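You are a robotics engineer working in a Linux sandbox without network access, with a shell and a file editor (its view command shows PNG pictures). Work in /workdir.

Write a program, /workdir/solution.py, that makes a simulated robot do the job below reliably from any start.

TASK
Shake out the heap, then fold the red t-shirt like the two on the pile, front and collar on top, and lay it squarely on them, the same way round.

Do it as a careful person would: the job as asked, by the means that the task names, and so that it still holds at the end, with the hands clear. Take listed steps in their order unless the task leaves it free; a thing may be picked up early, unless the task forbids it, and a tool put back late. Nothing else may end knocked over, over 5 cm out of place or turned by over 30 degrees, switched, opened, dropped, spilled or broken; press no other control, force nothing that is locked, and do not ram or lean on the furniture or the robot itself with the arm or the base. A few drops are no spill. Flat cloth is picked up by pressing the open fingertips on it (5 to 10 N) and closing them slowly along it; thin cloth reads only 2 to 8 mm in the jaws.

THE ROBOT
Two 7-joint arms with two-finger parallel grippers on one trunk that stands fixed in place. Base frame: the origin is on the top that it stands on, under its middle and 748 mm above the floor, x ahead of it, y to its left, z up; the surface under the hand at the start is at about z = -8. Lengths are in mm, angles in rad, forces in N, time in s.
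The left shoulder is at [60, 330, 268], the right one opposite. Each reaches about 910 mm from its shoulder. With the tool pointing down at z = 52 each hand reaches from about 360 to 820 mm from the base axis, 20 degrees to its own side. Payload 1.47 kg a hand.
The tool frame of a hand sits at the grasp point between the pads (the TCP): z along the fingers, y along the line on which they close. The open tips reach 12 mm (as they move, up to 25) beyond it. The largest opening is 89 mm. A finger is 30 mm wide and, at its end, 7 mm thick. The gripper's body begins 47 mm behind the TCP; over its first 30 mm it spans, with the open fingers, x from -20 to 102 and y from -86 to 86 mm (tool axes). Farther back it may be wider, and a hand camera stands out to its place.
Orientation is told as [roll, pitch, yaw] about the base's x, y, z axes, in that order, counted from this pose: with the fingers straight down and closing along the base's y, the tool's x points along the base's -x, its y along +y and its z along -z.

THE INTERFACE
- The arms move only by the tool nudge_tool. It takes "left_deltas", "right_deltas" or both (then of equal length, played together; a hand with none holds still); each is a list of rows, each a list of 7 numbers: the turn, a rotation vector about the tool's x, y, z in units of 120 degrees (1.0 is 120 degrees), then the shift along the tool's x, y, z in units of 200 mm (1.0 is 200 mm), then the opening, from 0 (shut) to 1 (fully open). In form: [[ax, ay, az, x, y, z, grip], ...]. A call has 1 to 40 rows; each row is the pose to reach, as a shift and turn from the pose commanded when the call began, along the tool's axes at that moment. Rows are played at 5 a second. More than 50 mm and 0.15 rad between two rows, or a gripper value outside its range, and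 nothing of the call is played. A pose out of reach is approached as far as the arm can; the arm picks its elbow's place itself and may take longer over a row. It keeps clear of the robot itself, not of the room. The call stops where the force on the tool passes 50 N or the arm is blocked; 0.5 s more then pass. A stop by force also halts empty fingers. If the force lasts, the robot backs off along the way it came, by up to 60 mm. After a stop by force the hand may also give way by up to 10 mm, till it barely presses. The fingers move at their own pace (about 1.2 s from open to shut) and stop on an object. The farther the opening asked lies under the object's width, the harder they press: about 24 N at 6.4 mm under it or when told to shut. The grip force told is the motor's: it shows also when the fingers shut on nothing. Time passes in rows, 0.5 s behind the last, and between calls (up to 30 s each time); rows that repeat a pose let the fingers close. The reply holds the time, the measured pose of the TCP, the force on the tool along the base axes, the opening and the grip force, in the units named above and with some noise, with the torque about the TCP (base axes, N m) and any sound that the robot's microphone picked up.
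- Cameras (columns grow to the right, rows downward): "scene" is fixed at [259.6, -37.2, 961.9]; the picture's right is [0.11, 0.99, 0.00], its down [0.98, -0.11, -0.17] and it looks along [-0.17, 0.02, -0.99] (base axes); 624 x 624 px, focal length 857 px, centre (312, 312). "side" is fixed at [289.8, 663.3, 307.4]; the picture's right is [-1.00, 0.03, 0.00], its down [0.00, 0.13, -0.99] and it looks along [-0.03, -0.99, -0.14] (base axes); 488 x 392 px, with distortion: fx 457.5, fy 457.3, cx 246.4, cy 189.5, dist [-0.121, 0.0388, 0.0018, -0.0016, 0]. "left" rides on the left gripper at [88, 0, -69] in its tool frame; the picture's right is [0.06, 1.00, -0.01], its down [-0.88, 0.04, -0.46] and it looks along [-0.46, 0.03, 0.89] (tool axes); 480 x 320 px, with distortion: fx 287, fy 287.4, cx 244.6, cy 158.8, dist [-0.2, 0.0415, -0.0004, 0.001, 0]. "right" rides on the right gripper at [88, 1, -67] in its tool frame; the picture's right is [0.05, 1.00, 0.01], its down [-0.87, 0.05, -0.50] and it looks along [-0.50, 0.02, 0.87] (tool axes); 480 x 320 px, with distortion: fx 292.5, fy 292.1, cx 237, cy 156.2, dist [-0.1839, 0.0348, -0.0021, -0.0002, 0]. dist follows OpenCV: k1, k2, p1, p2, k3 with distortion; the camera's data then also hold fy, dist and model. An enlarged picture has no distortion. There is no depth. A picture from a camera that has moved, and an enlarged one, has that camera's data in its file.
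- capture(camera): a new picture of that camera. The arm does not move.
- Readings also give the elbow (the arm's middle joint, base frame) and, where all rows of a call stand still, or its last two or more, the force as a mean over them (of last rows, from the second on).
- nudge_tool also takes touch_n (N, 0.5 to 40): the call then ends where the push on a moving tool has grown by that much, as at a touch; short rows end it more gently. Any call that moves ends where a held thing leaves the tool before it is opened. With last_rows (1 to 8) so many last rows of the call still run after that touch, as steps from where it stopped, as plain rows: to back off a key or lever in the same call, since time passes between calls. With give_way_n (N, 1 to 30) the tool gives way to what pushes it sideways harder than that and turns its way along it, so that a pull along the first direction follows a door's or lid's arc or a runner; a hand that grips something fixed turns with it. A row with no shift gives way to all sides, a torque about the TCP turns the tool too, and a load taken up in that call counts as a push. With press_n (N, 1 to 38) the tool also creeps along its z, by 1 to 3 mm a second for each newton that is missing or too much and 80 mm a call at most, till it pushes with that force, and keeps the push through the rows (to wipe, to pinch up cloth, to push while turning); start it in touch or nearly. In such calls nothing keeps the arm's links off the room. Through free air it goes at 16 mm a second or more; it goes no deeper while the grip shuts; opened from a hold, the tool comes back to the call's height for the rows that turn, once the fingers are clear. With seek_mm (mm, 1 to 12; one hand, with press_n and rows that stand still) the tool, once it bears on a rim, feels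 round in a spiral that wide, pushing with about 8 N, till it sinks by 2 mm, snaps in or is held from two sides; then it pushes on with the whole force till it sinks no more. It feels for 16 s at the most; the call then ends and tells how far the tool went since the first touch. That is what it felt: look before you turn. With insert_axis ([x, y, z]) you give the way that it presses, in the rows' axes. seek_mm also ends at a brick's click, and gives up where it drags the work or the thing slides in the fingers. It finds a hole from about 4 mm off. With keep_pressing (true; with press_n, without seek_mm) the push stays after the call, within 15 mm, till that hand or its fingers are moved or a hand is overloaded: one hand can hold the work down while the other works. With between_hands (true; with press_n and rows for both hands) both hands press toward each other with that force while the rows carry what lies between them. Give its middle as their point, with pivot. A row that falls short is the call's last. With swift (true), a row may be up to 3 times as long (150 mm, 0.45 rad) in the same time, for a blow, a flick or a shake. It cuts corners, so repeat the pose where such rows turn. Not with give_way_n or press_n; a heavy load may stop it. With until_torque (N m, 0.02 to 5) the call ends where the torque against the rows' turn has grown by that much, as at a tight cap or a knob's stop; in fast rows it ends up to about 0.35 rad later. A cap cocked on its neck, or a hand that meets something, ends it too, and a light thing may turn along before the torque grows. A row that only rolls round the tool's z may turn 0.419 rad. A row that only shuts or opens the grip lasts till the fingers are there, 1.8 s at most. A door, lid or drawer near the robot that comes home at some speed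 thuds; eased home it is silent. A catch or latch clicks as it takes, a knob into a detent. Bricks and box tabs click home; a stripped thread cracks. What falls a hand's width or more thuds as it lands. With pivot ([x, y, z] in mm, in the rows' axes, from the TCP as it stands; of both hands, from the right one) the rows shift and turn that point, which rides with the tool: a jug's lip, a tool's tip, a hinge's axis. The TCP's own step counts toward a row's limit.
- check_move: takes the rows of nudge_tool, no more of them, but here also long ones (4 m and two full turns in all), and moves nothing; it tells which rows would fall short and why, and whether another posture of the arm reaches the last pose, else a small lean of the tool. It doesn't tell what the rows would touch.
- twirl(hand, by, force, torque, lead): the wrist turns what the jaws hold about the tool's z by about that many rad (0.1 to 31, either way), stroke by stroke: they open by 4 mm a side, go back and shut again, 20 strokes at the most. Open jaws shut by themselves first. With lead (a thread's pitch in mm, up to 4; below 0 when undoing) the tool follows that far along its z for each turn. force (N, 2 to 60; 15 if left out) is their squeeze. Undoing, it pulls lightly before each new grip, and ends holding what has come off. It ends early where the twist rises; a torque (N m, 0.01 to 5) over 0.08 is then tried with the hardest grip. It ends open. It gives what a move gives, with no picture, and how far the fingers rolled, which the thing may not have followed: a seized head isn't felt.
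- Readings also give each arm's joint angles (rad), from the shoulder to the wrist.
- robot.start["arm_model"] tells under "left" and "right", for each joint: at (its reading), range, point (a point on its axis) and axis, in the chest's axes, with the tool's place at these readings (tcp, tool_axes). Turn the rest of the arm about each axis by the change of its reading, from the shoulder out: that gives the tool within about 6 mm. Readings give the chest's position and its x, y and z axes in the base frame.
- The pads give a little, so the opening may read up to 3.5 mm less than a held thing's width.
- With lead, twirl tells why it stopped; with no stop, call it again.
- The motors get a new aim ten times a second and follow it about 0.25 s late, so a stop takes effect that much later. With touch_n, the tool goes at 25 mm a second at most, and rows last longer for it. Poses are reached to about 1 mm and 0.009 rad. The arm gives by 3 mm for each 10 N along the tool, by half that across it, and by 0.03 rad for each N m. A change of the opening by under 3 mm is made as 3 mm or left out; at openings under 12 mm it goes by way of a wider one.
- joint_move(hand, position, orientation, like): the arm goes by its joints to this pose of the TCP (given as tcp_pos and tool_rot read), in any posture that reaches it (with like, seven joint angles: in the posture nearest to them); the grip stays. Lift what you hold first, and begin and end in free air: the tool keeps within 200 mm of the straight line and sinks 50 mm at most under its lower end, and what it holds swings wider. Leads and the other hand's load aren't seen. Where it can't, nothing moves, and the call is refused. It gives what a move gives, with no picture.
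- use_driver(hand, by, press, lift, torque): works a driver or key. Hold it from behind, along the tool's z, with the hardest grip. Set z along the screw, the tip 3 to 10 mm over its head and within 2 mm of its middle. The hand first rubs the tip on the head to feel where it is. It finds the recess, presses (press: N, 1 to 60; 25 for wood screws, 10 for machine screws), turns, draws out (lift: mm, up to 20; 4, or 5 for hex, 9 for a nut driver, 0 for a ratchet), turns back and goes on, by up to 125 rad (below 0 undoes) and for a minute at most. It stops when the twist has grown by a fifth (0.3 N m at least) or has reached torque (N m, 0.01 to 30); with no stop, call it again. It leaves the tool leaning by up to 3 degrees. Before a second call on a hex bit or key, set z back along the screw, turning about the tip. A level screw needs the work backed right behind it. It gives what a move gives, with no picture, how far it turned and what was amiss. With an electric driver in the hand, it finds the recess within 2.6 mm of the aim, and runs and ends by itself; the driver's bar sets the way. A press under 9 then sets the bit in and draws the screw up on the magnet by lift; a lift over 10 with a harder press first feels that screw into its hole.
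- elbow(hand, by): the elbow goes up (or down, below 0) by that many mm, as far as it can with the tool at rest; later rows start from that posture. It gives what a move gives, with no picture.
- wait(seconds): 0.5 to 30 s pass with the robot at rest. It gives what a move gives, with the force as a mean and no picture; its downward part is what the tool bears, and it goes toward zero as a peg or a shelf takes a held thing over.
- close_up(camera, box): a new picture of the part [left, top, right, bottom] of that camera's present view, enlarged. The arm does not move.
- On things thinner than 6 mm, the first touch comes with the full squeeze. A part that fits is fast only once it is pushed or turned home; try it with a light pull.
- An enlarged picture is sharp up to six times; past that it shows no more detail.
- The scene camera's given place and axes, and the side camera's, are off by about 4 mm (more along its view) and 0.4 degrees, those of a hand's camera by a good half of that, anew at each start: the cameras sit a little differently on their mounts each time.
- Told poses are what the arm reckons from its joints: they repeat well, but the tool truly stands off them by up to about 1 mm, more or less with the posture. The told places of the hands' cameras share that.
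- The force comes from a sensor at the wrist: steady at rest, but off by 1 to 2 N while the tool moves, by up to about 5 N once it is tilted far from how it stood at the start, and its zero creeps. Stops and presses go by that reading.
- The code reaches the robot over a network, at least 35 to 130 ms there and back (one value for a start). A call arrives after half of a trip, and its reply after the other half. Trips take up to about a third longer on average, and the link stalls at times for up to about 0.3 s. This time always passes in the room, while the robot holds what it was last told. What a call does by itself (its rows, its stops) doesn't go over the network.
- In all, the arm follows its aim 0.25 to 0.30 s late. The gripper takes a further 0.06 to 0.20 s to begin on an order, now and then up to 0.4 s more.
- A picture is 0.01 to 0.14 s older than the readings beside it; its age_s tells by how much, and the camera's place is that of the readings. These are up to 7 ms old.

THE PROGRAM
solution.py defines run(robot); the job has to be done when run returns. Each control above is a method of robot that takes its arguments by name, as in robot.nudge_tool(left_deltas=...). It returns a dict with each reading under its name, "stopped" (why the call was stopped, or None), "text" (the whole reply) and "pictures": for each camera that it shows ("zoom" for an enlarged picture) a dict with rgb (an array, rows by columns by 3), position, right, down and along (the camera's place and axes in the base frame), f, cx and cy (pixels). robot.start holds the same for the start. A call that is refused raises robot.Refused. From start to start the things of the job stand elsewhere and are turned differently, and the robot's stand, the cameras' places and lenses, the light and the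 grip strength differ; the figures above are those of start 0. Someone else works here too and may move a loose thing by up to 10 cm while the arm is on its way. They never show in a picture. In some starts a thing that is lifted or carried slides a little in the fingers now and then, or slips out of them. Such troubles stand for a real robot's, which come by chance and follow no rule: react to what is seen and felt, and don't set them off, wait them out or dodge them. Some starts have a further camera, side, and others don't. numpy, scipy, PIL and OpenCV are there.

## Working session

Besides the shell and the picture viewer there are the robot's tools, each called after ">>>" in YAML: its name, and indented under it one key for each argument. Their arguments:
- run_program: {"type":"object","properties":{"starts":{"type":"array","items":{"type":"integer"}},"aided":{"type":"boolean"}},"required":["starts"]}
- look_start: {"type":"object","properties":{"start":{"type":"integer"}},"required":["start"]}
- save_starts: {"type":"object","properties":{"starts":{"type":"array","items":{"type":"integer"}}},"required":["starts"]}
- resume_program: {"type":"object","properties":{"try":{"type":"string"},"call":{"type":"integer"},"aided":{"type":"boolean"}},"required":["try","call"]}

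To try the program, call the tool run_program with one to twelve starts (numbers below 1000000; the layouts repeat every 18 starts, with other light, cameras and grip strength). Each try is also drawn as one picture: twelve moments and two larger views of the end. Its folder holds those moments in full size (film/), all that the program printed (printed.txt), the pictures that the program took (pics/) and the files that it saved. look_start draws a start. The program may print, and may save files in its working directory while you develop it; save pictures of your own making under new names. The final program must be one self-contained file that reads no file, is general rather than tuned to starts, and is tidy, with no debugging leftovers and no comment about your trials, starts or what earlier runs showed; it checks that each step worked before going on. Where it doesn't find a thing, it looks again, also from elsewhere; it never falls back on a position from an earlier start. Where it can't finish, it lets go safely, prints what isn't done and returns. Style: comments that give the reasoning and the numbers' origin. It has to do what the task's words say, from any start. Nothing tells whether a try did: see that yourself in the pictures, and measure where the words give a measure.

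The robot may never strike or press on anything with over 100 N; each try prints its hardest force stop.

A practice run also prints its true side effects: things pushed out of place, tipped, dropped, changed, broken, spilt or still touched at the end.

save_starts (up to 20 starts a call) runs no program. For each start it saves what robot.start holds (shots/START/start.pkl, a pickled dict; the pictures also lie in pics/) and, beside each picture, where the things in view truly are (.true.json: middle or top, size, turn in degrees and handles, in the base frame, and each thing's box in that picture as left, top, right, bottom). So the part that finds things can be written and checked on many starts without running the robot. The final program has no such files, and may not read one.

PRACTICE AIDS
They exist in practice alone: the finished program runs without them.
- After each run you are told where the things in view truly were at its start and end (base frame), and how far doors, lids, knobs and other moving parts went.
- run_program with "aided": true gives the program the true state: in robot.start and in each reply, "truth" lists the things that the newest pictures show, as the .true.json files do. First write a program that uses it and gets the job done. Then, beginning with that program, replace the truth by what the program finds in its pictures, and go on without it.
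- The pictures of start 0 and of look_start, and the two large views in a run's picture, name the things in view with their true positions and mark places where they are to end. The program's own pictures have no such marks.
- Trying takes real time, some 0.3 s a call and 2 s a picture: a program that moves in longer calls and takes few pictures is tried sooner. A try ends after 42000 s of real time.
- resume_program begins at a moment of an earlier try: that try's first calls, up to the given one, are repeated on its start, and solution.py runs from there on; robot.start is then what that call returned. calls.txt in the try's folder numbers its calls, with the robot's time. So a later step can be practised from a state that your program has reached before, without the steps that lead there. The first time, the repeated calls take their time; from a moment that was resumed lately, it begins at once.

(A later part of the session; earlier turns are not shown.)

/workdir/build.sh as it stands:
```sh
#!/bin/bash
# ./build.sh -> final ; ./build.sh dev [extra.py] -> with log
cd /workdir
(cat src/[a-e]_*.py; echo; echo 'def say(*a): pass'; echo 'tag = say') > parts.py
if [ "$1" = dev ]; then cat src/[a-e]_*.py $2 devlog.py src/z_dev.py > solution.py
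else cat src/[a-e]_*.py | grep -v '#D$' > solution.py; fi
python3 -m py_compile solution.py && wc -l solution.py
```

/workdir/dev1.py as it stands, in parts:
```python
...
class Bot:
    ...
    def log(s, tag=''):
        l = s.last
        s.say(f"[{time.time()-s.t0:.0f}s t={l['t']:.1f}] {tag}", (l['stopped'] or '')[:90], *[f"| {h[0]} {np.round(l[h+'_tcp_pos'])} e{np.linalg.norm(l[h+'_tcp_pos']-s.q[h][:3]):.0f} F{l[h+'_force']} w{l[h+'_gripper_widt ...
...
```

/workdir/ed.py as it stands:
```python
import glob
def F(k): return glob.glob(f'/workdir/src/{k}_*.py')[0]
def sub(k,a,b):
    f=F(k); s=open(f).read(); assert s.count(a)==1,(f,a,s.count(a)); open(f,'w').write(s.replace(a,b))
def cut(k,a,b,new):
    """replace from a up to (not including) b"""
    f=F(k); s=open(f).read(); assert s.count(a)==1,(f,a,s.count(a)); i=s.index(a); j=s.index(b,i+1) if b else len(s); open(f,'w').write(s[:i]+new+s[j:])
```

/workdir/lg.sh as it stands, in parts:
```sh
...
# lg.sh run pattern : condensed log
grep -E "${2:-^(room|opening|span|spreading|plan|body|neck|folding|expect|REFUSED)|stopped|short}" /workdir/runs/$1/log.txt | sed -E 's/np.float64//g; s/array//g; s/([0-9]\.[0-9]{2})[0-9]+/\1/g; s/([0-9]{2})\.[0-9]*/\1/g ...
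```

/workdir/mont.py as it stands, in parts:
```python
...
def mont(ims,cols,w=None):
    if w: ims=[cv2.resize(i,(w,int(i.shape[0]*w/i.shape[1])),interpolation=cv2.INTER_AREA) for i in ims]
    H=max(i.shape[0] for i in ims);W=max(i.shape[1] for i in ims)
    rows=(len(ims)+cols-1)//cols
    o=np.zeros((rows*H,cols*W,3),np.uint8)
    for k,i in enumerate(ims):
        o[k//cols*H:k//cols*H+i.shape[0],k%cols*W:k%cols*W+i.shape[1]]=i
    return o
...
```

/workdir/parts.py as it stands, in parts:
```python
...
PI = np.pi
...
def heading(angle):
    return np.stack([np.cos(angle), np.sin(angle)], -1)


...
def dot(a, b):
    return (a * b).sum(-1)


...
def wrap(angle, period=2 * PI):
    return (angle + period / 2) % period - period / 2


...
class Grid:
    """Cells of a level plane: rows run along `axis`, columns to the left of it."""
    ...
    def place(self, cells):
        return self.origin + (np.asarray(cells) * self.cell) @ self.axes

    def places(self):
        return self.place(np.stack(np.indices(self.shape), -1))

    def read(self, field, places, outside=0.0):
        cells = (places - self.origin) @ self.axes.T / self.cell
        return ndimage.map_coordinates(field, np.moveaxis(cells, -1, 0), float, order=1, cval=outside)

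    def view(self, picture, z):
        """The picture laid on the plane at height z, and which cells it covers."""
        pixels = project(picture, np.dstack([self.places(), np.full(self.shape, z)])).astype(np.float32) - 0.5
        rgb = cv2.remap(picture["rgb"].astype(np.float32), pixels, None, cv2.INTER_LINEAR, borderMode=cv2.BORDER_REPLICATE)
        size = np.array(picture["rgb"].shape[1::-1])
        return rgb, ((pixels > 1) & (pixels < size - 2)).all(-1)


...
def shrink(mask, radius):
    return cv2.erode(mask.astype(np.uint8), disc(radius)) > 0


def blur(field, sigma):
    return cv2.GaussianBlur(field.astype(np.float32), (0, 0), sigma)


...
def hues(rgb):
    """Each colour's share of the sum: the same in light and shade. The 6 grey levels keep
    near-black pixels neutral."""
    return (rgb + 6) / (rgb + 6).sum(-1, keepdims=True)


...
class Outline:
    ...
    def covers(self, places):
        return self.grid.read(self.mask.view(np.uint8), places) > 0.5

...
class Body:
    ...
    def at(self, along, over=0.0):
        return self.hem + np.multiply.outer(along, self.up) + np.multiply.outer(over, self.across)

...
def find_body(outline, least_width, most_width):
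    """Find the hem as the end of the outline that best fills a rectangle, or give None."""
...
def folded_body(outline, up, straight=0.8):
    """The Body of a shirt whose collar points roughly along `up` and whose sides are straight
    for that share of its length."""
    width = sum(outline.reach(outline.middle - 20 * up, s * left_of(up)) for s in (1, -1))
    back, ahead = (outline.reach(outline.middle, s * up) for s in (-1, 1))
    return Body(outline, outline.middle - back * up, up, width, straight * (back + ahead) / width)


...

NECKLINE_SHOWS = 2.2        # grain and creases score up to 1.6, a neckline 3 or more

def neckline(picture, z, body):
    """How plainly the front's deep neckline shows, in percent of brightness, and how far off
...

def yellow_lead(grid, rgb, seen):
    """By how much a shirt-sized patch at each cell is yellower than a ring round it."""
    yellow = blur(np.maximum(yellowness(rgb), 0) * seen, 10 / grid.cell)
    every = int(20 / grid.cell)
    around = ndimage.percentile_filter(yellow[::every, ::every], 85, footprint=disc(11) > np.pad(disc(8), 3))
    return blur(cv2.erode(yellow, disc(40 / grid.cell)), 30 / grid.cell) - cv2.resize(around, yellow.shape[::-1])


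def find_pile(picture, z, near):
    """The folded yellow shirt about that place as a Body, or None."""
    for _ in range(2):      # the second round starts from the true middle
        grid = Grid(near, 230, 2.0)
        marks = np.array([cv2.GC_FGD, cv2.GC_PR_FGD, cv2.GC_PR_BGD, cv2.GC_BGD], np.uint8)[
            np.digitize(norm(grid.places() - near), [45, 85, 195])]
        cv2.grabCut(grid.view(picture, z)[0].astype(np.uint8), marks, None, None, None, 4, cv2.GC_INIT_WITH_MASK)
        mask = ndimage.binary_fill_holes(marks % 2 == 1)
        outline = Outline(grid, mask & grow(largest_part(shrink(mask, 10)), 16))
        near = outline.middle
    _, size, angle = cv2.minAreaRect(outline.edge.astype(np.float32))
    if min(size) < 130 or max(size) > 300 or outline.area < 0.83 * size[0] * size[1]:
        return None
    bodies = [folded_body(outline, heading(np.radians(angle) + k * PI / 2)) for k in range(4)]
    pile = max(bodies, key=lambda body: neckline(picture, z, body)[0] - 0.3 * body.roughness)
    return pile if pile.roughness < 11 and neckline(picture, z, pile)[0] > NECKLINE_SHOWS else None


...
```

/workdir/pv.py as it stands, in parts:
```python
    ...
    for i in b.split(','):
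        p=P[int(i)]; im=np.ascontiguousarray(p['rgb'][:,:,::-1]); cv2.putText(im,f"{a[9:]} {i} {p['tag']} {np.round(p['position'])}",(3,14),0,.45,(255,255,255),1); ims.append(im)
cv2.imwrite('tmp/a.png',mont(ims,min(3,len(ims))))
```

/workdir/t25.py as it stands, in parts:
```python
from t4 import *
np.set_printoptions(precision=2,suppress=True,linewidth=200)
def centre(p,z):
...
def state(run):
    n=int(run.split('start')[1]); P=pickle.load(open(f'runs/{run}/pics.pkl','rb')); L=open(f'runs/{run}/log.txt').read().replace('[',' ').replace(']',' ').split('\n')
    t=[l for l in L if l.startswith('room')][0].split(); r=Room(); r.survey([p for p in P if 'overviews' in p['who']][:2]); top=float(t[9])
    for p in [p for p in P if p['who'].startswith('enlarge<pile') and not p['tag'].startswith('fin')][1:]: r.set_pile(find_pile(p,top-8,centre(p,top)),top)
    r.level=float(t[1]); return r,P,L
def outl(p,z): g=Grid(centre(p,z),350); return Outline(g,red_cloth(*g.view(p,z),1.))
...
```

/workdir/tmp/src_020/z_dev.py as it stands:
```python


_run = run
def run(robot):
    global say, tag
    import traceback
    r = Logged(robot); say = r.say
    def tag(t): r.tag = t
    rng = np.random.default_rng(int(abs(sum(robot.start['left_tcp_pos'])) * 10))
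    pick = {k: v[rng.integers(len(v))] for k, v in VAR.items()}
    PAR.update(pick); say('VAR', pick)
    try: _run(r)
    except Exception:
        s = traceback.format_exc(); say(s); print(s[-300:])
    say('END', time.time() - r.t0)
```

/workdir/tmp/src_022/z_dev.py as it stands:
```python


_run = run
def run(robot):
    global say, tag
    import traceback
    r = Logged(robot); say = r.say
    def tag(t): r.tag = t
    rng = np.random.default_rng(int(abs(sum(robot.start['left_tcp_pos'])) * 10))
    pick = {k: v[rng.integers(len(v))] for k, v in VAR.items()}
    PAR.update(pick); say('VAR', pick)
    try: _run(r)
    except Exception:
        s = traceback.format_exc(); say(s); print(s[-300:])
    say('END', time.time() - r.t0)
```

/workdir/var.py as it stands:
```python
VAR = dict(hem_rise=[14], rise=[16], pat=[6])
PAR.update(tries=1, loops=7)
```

View /workdir/tmp/a.png

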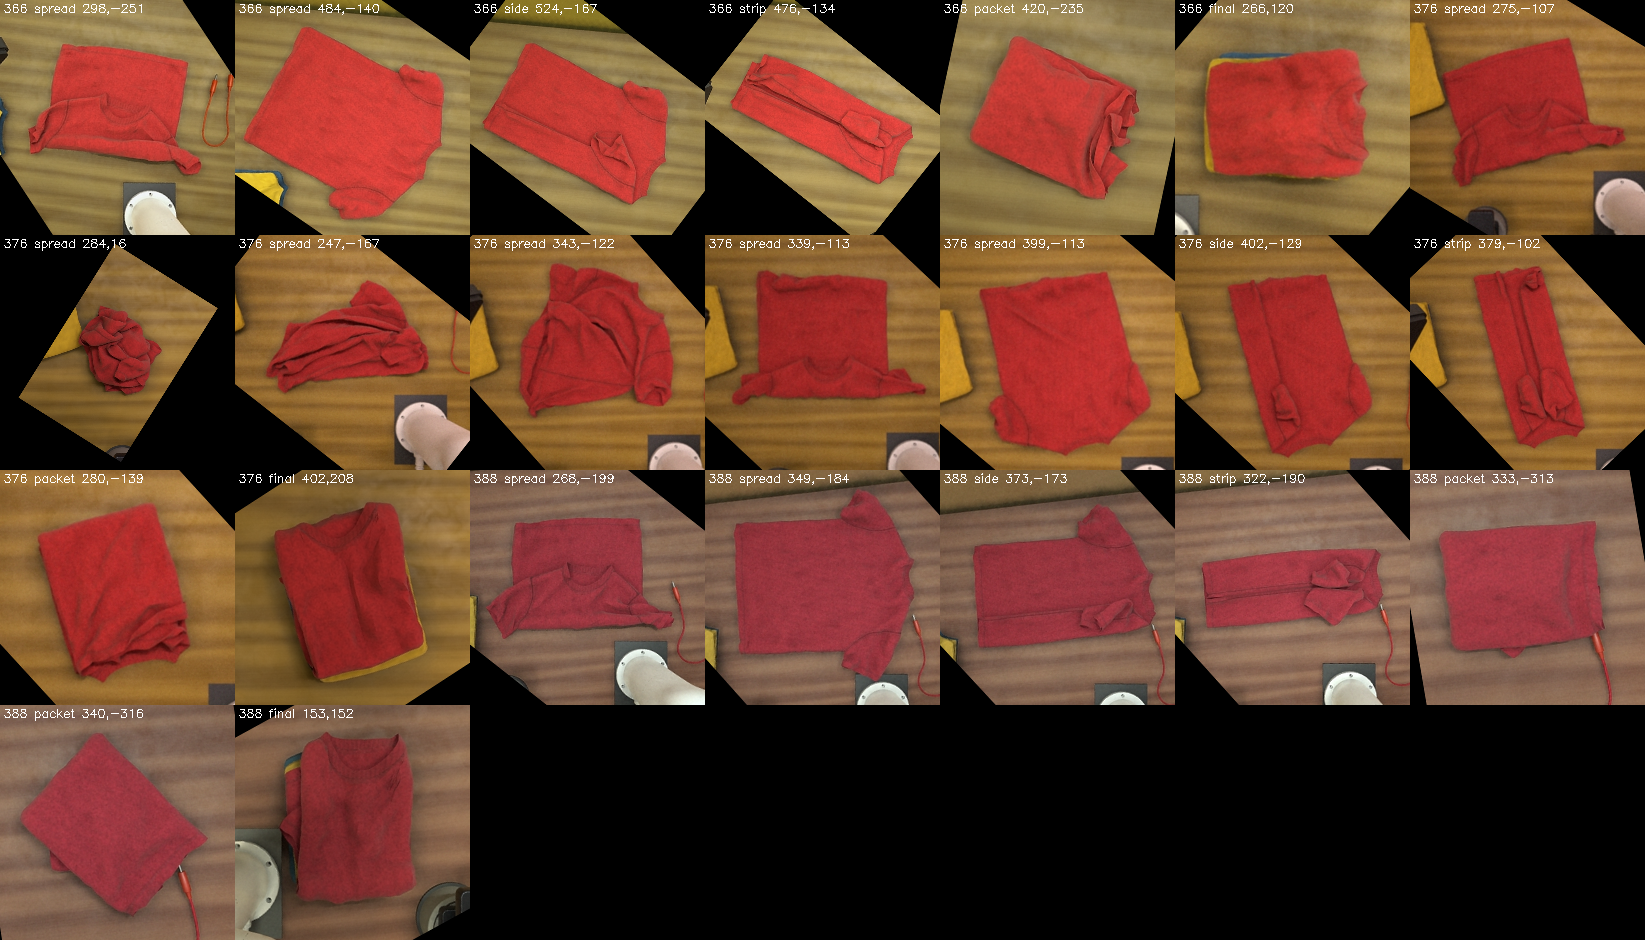

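```bash
cd /workdir && cat > t26.py <<'EOF'
# dataset of face_up pictures
from t25 import *; import glob
out=[]
for d in sorted(glob.glob('runs/01[6-9]_*')+glob.glob('runs/02[013-9]_*')):
    try: P=pickle.load(open(d+'/pics.pkl','rb')); t=[l for l in open(d+'/log.txt') if l.startswith('room')][0].replace('[',' ').replace(']',' ').split()
    except Exception: continue
    lev,top,ang=float(t[1]),float(t[9]),np.radians(float(t[6]))
    for i,p in enumerate(P):
        if 'face_up' not in p.get('who',''): continue
        fin=p['tag'].startswith('fin'); z=top+10 if fin else lev+4
        try:
            o=outl(P[i-1],z); b=folded_body(o,heading(ang)) if fin else find_body(o,260,390)
        except Exception: continue
        if b is None: continue
        p=dict(p); p.pop('truth'); out.append((d[5:].replace('start',''),fin,p,z,b,neckline(p,z,b)[0]))
pickle.dump(out,open('tmp/neck.pkl','wb')); print(len(out))
F=sorted([o for o in out if o[1]],key=lambda o:o[5]); N=sorted([o for o in out if not o[1]],key=lambda o:-o[5])
print([round(o[5],1) for o in F]); print([round(o[5],1) for o in N])
ims=[]
for n,fin,p,z,b,s in F[:12]+N[:12]:
    im=Grid(b.at(b.length-40),(90,120),1.,-b.up).view(p,z)[0].astype(np.uint8)[:,:,::-1].copy(); cv2.putText(im,f'{n} {s:.1f}',(3,14),0,.5,(255,255,255),1); ims.append(im)
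cv2.imwrite('tmp/a.png',mont(ims,6))
EOF
OMP_NUM_THREADS=1 python3 t26.py | sed 's/np.float64//g; s/[()]//g'
```

```text
149
[1.8, 2.1, 2.4, 2.5, 2.6, 2.7, 2.7, 2.8, 2.8, 2.8, 2.8, 3.0, 3.1, 3.3, 3.3, 3.3, 3.4, 3.4, 3.6, 3.6, 3.6, 3.6, 3.6, 3.7, 3.7, 3.7, 3.8, 3.8, 3.9, 3.9, 3.9, 4.0, 4.3, 4.4, 4.4, 4.7, 4.8, 4.8, 5.1, 5.4, 5.5, 5.6, 5.8, 5.9, 5.9, 6.0, 6.0, 6.7, 6.8, 6.9, 7.6, 7.7, 7.8, 7.9, 8.0, 8.2, 8.9, 9.8, 11.8, 12.7, 13.2, 13.3]
[14.6, 6.1, 4.1, 3.9, 2.6, 2.2, 1.9, 1.1, 1.0, 1.0, 1.0, 1.0, 1.0, 1.0, 0.9, 0.9, 0.9, 0.8, 0.7, 0.7, 0.7, 0.7, 0.7, 0.7, 0.6, 0.6, 0.6, 0.6, 0.5, 0.5, 0.5, 0.5, 0.5, 0.5, 0.5, 0.5, 0.4, 0.4, 0.4, 0.4, 0.4, 0.3, 0.3, 0.3, 0.3, 0.3, 0.3, 0.3, 0.3, 0.2, 0.2, 0.2, 0.2, 0.2, 0.2, 0.2, 0.2, 0.2, 0.1, 0.1, 0.1, 0.1, 0.1, 0.1, 0.1, 0.0, 0.0, 0.0, 0.0, 0.0, -0.0, -0.0, -0.0, -0.0, -0.1, -0.1, -0.1, -0.1, -0.2, -0.2, -0.2, -0.2, -0.2, -0.2, -0.3, -0.6, -0.9]
```

View /workdir/tmp/a.png

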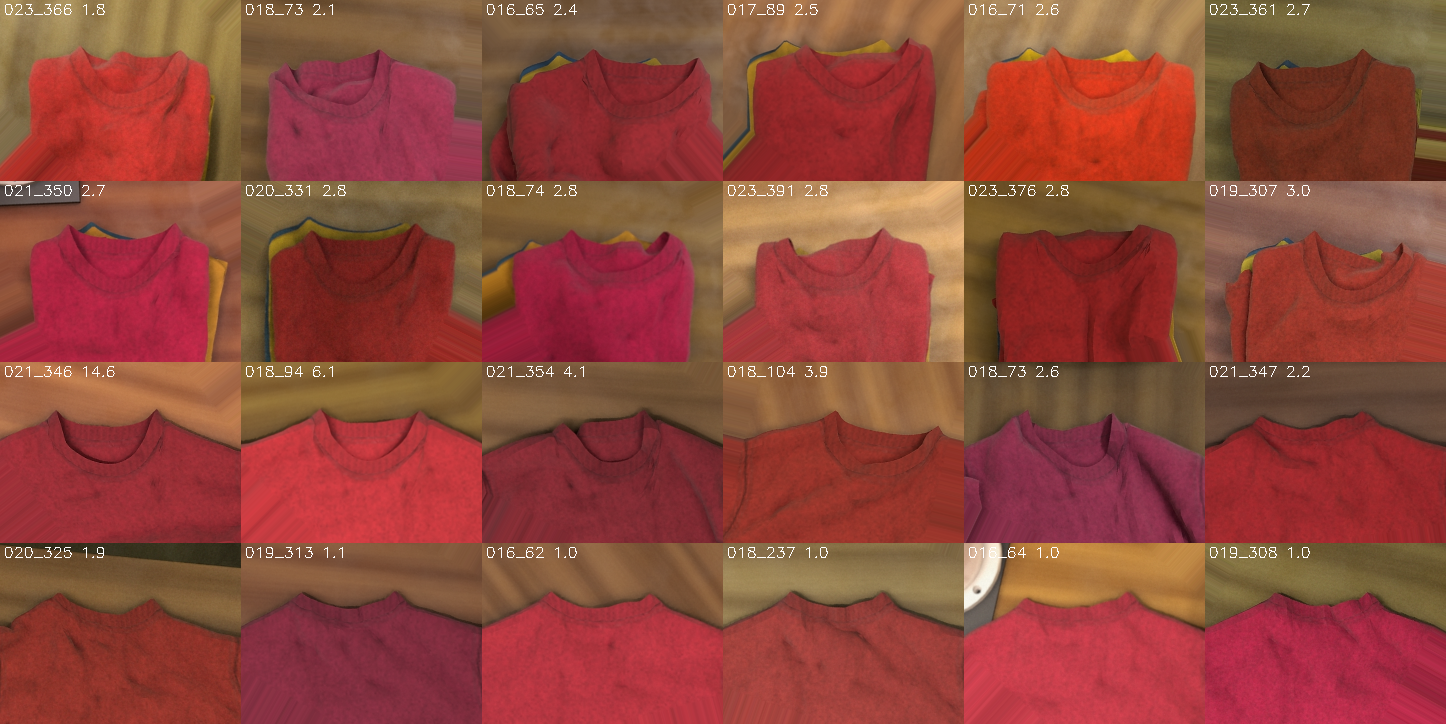

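```bash
cd /workdir && cat > t27.py <<'EOF'
from parts import *; import pickle
from multiprocessing import Pool
np.set_printoptions(precision=1,suppress=True,linewidth=200)
D=pickle.load(open('tmp/neck.pkl','rb')); lab=np.array([o[1] or o[5]>2.5 for o in D])
arc = heading(np.linspace(PI - 1.1, PI + 1.1, 24))
shapes = np.array(list(itertools.product(range(-31, 16, 2), range(-45, 46, 3), (44,52, 60), (46, 54, 62))))
def f(o):
    n,fin,p,z,body,s=o
    grid = Grid(body.at(body.length), 130, axis=body.up); rgb=grid.view(p,z)[0]; cloth = shrink(body.outline.covers(grid.places()), 3)
    def bp(light,a=2,b=8): return 100 * cloth * (blur(light * cloth, b) / (blur(cloth, b) + 1e-6) - blur(light*cloth, a)/(blur(cloth, a) + 1e-6))
    S=np.log(rgb.sum(-1)+20); R=np.log(rgb[...,0]+8); G=np.log(rgb[...,1]+8); H=np.log(hues(rgb)[...,0])
    pts=grid.place(130 + shapes[:, None, :2] + shapes[:, None, 2:] * arc)
    F=dict(sum=bp(S),R=bp(R),R3=bp(R,3,10),H=bp(H,3,10),RG=bp(R-G,3,10),RG4=bp(R-G,4,12),RH=bp(R+2*H,3,10),RH2=bp(R+H,2,8),RhG=bp(R-.5*G,3,10))
    return {k:np.sort(grid.read(v,pts))[:,:16].mean(1).max() for k,v in F.items()}
if __name__=='__main__':
    R=Pool(2).map(f,D)
    for k in R[0]:
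        v=np.array([r[k] for r in R]); print(k,np.sort(v[lab])[:7].round(2),'|',-np.sort(-v[~lab])[:6].round(2))
EOF
OMP_NUM_THREADS=1 python3 t27.py
```

```text
sum [1.7 2.1 2.4 2.7 2.7 2.7 2.8] | [2.2 1.9 1.9 1.8 1.6 1.5]
R [2.  2.9 3.3 3.4 3.4 3.5 3.6] | [3.2 2.9 2.8 2.7 2.6 2.5]
R3 [1.5 1.8 2.7 2.7 2.8 2.9 2.9] | [3.6 3.  2.8 2.8 2.8 2.7]
H [0.7 0.7 0.9 0.9 1.  1.1 1.1] | [1.1 1.1 1.  1.  1.  1. ]
RG [2.  2.3 2.5 2.6 2.7 2.8 2.8] | [3.7 2.8 2.8 2.7 2.7 2.7]
RG4 [2.1 2.1 2.2 2.3 2.4 2.4 2.5] | [3.6 2.9 2.9 2.8 2.8 2.8]
RH [3.3 3.5 4.2 4.5 4.7 5.  5.1] | [5.8 5.  4.9 4.7 4.7 4.7]
RH2 [3.1 3.2 4.3 4.3 4.3 4.5 4.8] | [3.9 3.9 3.9 3.6 3.6 3.5]
RhG [2.  2.1 2.5 2.5 2.6 2.7 2.7] | [3.9 2.8 2.8 2.7 2.7 2.7]
```

```bash
cd /workdir && python3 - <<'EOF'
s=open('t27.py').read()
i=s.index("    F=dict("); j=s.index("if __name__")
s=s[:i]+'''    out={}
    for nm,L in (('S',S),('R',R),('RH',R+H)):
      for a,b in ((1.2,5),(2,8)):
        d=bp(L,a,b); sg=np.median(abs(d[cloth]))
        for k in (1.5,4):
            t=np.tanh(d/(k*sg)); m=grid.read(t,pts).mean(1); out[nm,a,k]=m.max()
            inner=grid.read(t,grid.place(130 + shapes[:, None, :2] + (shapes[:, None, 2:]-9) * arc)).mean(1); out[nm,a,k,'in']=(m-inner).max()
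    return out
'''+s[j:]
s=s.replace("[:6].round(2))","[:6].round(2),round((np.percentile(v[lab],3)-np.percentile(v[~lab],97))/v[~lab].std(),1))").replace('precision=1','precision=2')
open('t27b.py','w').write(s)
EOF
OMP_NUM_THREADS=1 python3 t27b.py
```

```text
('S', 1.2, 1.5) [0.59 0.65 0.66 0.66 0.67 0.67 0.68] | [0.6  0.6  0.59 0.57 0.56 0.54] 1.0
('S', 1.2, 1.5, 'in') [0.95 0.98 1.05 1.12 1.12 1.18 1.19] | [1.2  1.09 1.01 0.98 0.97 0.88] 0.4
('S', 1.2, 4) [0.44 0.45 0.47 0.49 0.49 0.5  0.51] | [0.5  0.37 0.37 0.37 0.37 0.36] 1.7
('S', 1.2, 4, 'in') [0.58 0.68 0.71 0.72 0.73 0.74 0.75] | [0.91 0.68 0.65 0.64 0.6  0.6 ] 0.7
('S', 2, 1.5) [0.59 0.61 0.64 0.66 0.67 0.69 0.7 ] | [0.77 0.72 0.72 0.71 0.7  0.69] -0.7
('S', 2, 1.5, 'in') [0.88 1.1  1.15 1.22 1.24 1.25 1.27] | [1.33 1.1  1.09 1.06 0.98 0.97] 0.5
('S', 2, 4) [0.35 0.4  0.46 0.47 0.47 0.48 0.51] | [0.51 0.48 0.48 0.47 0.45 0.44] -0.2
('S', 2, 4, 'in') [0.48 0.68 0.71 0.75 0.76 0.76 0.77] | [1.02 0.76 0.7  0.69 0.68 0.68] 0.2
('R', 1.2, 1.5) [0.6  0.67 0.68 0.74 0.74 0.75 0.76] | [0.72 0.7  0.69 0.68 0.67 0.67] -0.0
('R', 1.2, 1.5, 'in') [1.   1.06 1.09 1.1  1.11 1.13 1.15] | [1.28 1.11 0.99 0.97 0.95 0.95] 0.9
('R', 1.2, 4) [0.42 0.43 0.5  0.5  0.5  0.51 0.52] | [0.5  0.46 0.46 0.46 0.44 0.44] 0.6
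('R', 1.2, 4, 'in') [0.63 0.68 0.69 0.69 0.71 0.71 0.75] | [0.94 0.69 0.65 0.65 0.65 0.62] 0.3
('R', 2, 1.5) [0.65 0.67 0.68 0.74 0.75 0.78 0.78] | [0.85 0.81 0.81 0.81 0.81 0.8 ] -1.2
('R', 2, 1.5, 'in') [1.1  1.17 1.19 1.19 1.2  1.25 1.26] | [1.36 1.13 1.04 1.03 1.02 1.01] 1.3
('R', 2, 4) [0.38 0.38 0.47 0.5  0.51 0.51 0.53] | [0.56 0.56 0.56 0.55 0.55 0.55] -1.1
('R', 2, 4, 'in') [0.64 0.66 0.71 0.72 0.75 0.76 0.77] | [1.08 0.79 0.73 0.7  0.68 0.67] -0.1
('RH', 1.2, 1.5) [0.62 0.7  0.78 0.79 0.79 0.79 0.8 ] | [0.77 0.74 0.74 0.73 0.72 0.72] 0.5
('RH', 1.2, 1.5, 'in') [1.   1.06 1.07 1.12 1.12 1.13 1.16] | [1.32 1.07 1.03 1.01 1.01 1.  ] 0.4
('RH', 1.2, 4) [0.44 0.52 0.53 0.53 0.54 0.55 0.55] | [0.53 0.52 0.51 0.5  0.5  0.49] 0.3
('RH', 1.2, 4, 'in') [0.65 0.66 0.69 0.69 0.71 0.72 0.72] | [0.98 0.69 0.68 0.67 0.67 0.67] 0.1
('RH', 2, 1.5) [0.7  0.75 0.78 0.82 0.82 0.82 0.83] | [0.89 0.86 0.85 0.85 0.85 0.84] -0.6
('RH', 2, 1.5, 'in') [1.08 1.11 1.18 1.23 1.24 1.24 1.25] | [1.38 1.16 1.13 1.13 1.07 1.07] 0.4
('RH', 2, 4) [0.4  0.46 0.47 0.49 0.5  0.5  0.51] | [0.63 0.62 0.62 0.61 0.61 0.61] -1.6
('RH', 2, 4, 'in') [0.63 0.64 0.7  0.7  0.72 0.74 0.75] | [1.1  0.8  0.79 0.76 0.76 0.75] -0.7
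```

```bash
cd /workdir && python3 - <<'EOF'
s=open('t27b.py').read()
s=s.replace("(('S',S),('R',R),('RH',R+H))","(('S',S),('R',R))").replace("((1.2,5),(2,8))","((.8,2.5),(1,3.5),(1.3,3))").replace("(1.5,4)","(3,6)")
s=s.replace("inner=grid.read(t,grid.place(130 + shapes[:, None, :2] + (shapes[:, None, 2:]-9) * arc)).mean(1); out[nm,a,k,'in']=(m-inner).max()","pass").replace("PI + 1.1, 24","PI + 1.1, 48")
open('t27b.py','w').write(s)
EOF
OMP_NUM_THREADS=1 python3 t27b.py
```

```text
('S', 0.8, 3) [0.44 0.44 0.46 0.46 0.46 0.47 0.48] | [0.46 0.37 0.35 0.33 0.32 0.32] 2.5
('S', 0.8, 6) [0.3  0.32 0.32 0.33 0.34 0.35 0.35] | [0.35 0.29 0.26 0.24 0.24 0.23] 1.8
('S', 1, 3) [0.5  0.5  0.5  0.51 0.51 0.52 0.52] | [0.51 0.39 0.38 0.38 0.37 0.36] 2.3
('S', 1, 6) [0.33 0.34 0.35 0.37 0.38 0.39 0.39] | [0.4  0.31 0.29 0.29 0.28 0.27] 1.3
('S', 1.3, 3) [0.5  0.51 0.51 0.51 0.52 0.53 0.53] | [0.51 0.39 0.38 0.37 0.37 0.35] 2.4
('S', 1.3, 6) [0.33 0.34 0.35 0.38 0.38 0.39 0.39] | [0.4  0.32 0.3  0.29 0.28 0.26] 1.2
('R', 0.8, 3) [0.44 0.44 0.46 0.46 0.48 0.49 0.5 ] | [0.47 0.42 0.4  0.39 0.38 0.37] 1.1
('R', 0.8, 6) [0.3  0.32 0.33 0.34 0.34 0.34 0.35] | [0.35 0.28 0.27 0.27 0.25 0.25] 1.3
('R', 1, 3) [0.49 0.5  0.52 0.52 0.52 0.55 0.56] | [0.5  0.47 0.47 0.44 0.43 0.42] 0.9
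('R', 1, 6) [0.32 0.33 0.35 0.36 0.37 0.37 0.38] | [0.4  0.31 0.3  0.3  0.3  0.3 ] 1.0
('R', 1.3, 3) [0.5  0.5  0.51 0.53 0.53 0.56 0.56] | [0.51 0.47 0.47 0.44 0.42 0.41] 1.0
('R', 1.3, 6) [0.33 0.33 0.36 0.36 0.37 0.37 0.37] | [0.4  0.3  0.3  0.3  0.3  0.29] 1.1
```

```bash
cd /workdir && cat > tmp/e3.py <<'EOF'
from ed import *
cut('b','NECKLINE_SHOWS = 2.2','def yellow_lead','''NECKLINE_SHOWS = 0.44       # grain and creases score up to 0.4, a neckline 0.5 or more


def neckline(picture, z, body):
    """How plainly the front's deep neckline shows, from 0 to 1, and how far off the middle. It
    is a thin dark line, half an oval between the collar's peaks; the back has none."""
    grid = Grid(body.at(body.length), 130, axis=body.up)
    cloth = shrink(body.outline.covers(grid.places()), 3)
    light = np.log(grid.view(picture, z)[0].sum(-1) + 20) * cloth
    wide, narrow = (blur(light, sigma) / (blur(cloth, sigma) + 1e-6) * cloth for sigma in (3, 1.3))
    # A deep crease darkens only a part of the arc, so darkness counts only up to thrice the grain.
    darkness = np.tanh((wide - narrow) / (3 * np.median(np.append(abs(wide - narrow)[cloth], 1))))
    arc = heading(np.linspace(PI - 1.1, PI + 1.1, 48))
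    shapes = np.array(list(itertools.product(range(-31, 16, 2), range(-45, 46, 3), (44, 52, 60), (46, 54, 62))))
    scores = grid.read(darkness, grid.place(130 + shapes[:, None, :2] + shapes[:, None, 2:] * arc)).mean(1)
    return scores.max(), shapes[scores.argmax(), 1]


''')
sub('b','neckline(picture, z, body)[0] - 0.3 * body.roughness','neckline(picture, z, body)[0] - 0.02 * body.roughness')
EOF
PYTHONPATH=. python3 tmp/e3.py; ./build.sh dev var.py; cat > t28.py <<'EOF'
import parts; from parts import *; import pickle; from data import ZT,PILES,DIRS
from multiprocessing import Pool
np.set_printoptions(precision=2,suppress=True,linewidth=200)
O=pickle.load(open('tmp/ov.pkl','rb')); nk=neckline
def f(a):
    n,i=a; k=n%18; S=[]
    def spy(p,z,b): r=nk(p,z,b); S.append((r[0],dot(b.up,heading(np.radians(DIRS[k])))>.9,b.roughness)); return r
    parts.neckline=spy; p=find_pile(O[n]['pile'][i],ZT[k]+27,np.array(PILES[k]))
    return n,max([s for s,t,_ in S if t],default=-1),max([s for s,t,_ in S if not t],default=-1),p is not None and dot(p.up,heading(np.radians(DIRS[k])))>.9
if __name__=='__main__':
    R=np.array(Pool(2).map(f,[(n,i) for n in O for i in range(len(O[n]['pile']))])); print(len(R),R[:,3].sum()); print(R[np.argsort(R[:,1])][:12]); print(R[np.argsort(-R[:,2])][:5])
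EOF
OMP_NUM_THREADS=1 timeout 550 python3 t28.py
```

```text
2084 solution.py
243 235.0
[[ 13.    -1.    -1.     0.  ]
 [370.    -1.    -1.     0.  ]
 [315.    -1.    -1.     0.  ]
 [315.    -1.    -1.     0.  ]
 [391.    -1.    -1.     0.  ]
 [352.     0.78   0.33   1.  ]
 [307.     0.78   0.3    1.  ]
 [361.     0.79   0.3    1.  ]
 [352.     0.79   0.33   1.  ]
 [332.     0.79   0.36   1.  ]
 [331.     0.79   0.34   1.  ]
 [101.     0.79   0.32   1.  ]]
[[  3.     0.86   0.38   1.  ]
 [ 89.     0.88   0.38   1.  ]
 [366.     0.89   0.38   1.  ]
 [ 53.     0.86   0.38   1.  ]
 [ 87.     0.86   0.38   1.  ]]
```

```bash
cd /workdir && cat > t29.py <<'EOF'
from parts import *; import pickle; from mont import mont
P=pickle.load(open('runs/023_start391/pics.pkl','rb')); g=Grid((540,-200),(160,160),1.4,(-1,0)); ims=[]
for i,p in enumerate(P):
    im,seen=g.view(p,-4)
    if p['tag'][-1]!='Z' and g.read(1.*seen,np.array([[560.,-175]]))[0]>.5:
        im=(im*seen[...,None]).astype(np.uint8)[:,:,::-1].copy(); im[(abs(wrap(g.places(),100))<.7).any(-1)]=255; cv2.putText(im,f"{i} {p['tag']}",(3,14),0,.5,(0,255,0),1); ims.append(im)
cv2.imwrite('tmp/a.png',mont(ims,7))
EOF
python3 t29.py
```

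```text
(no output)
```

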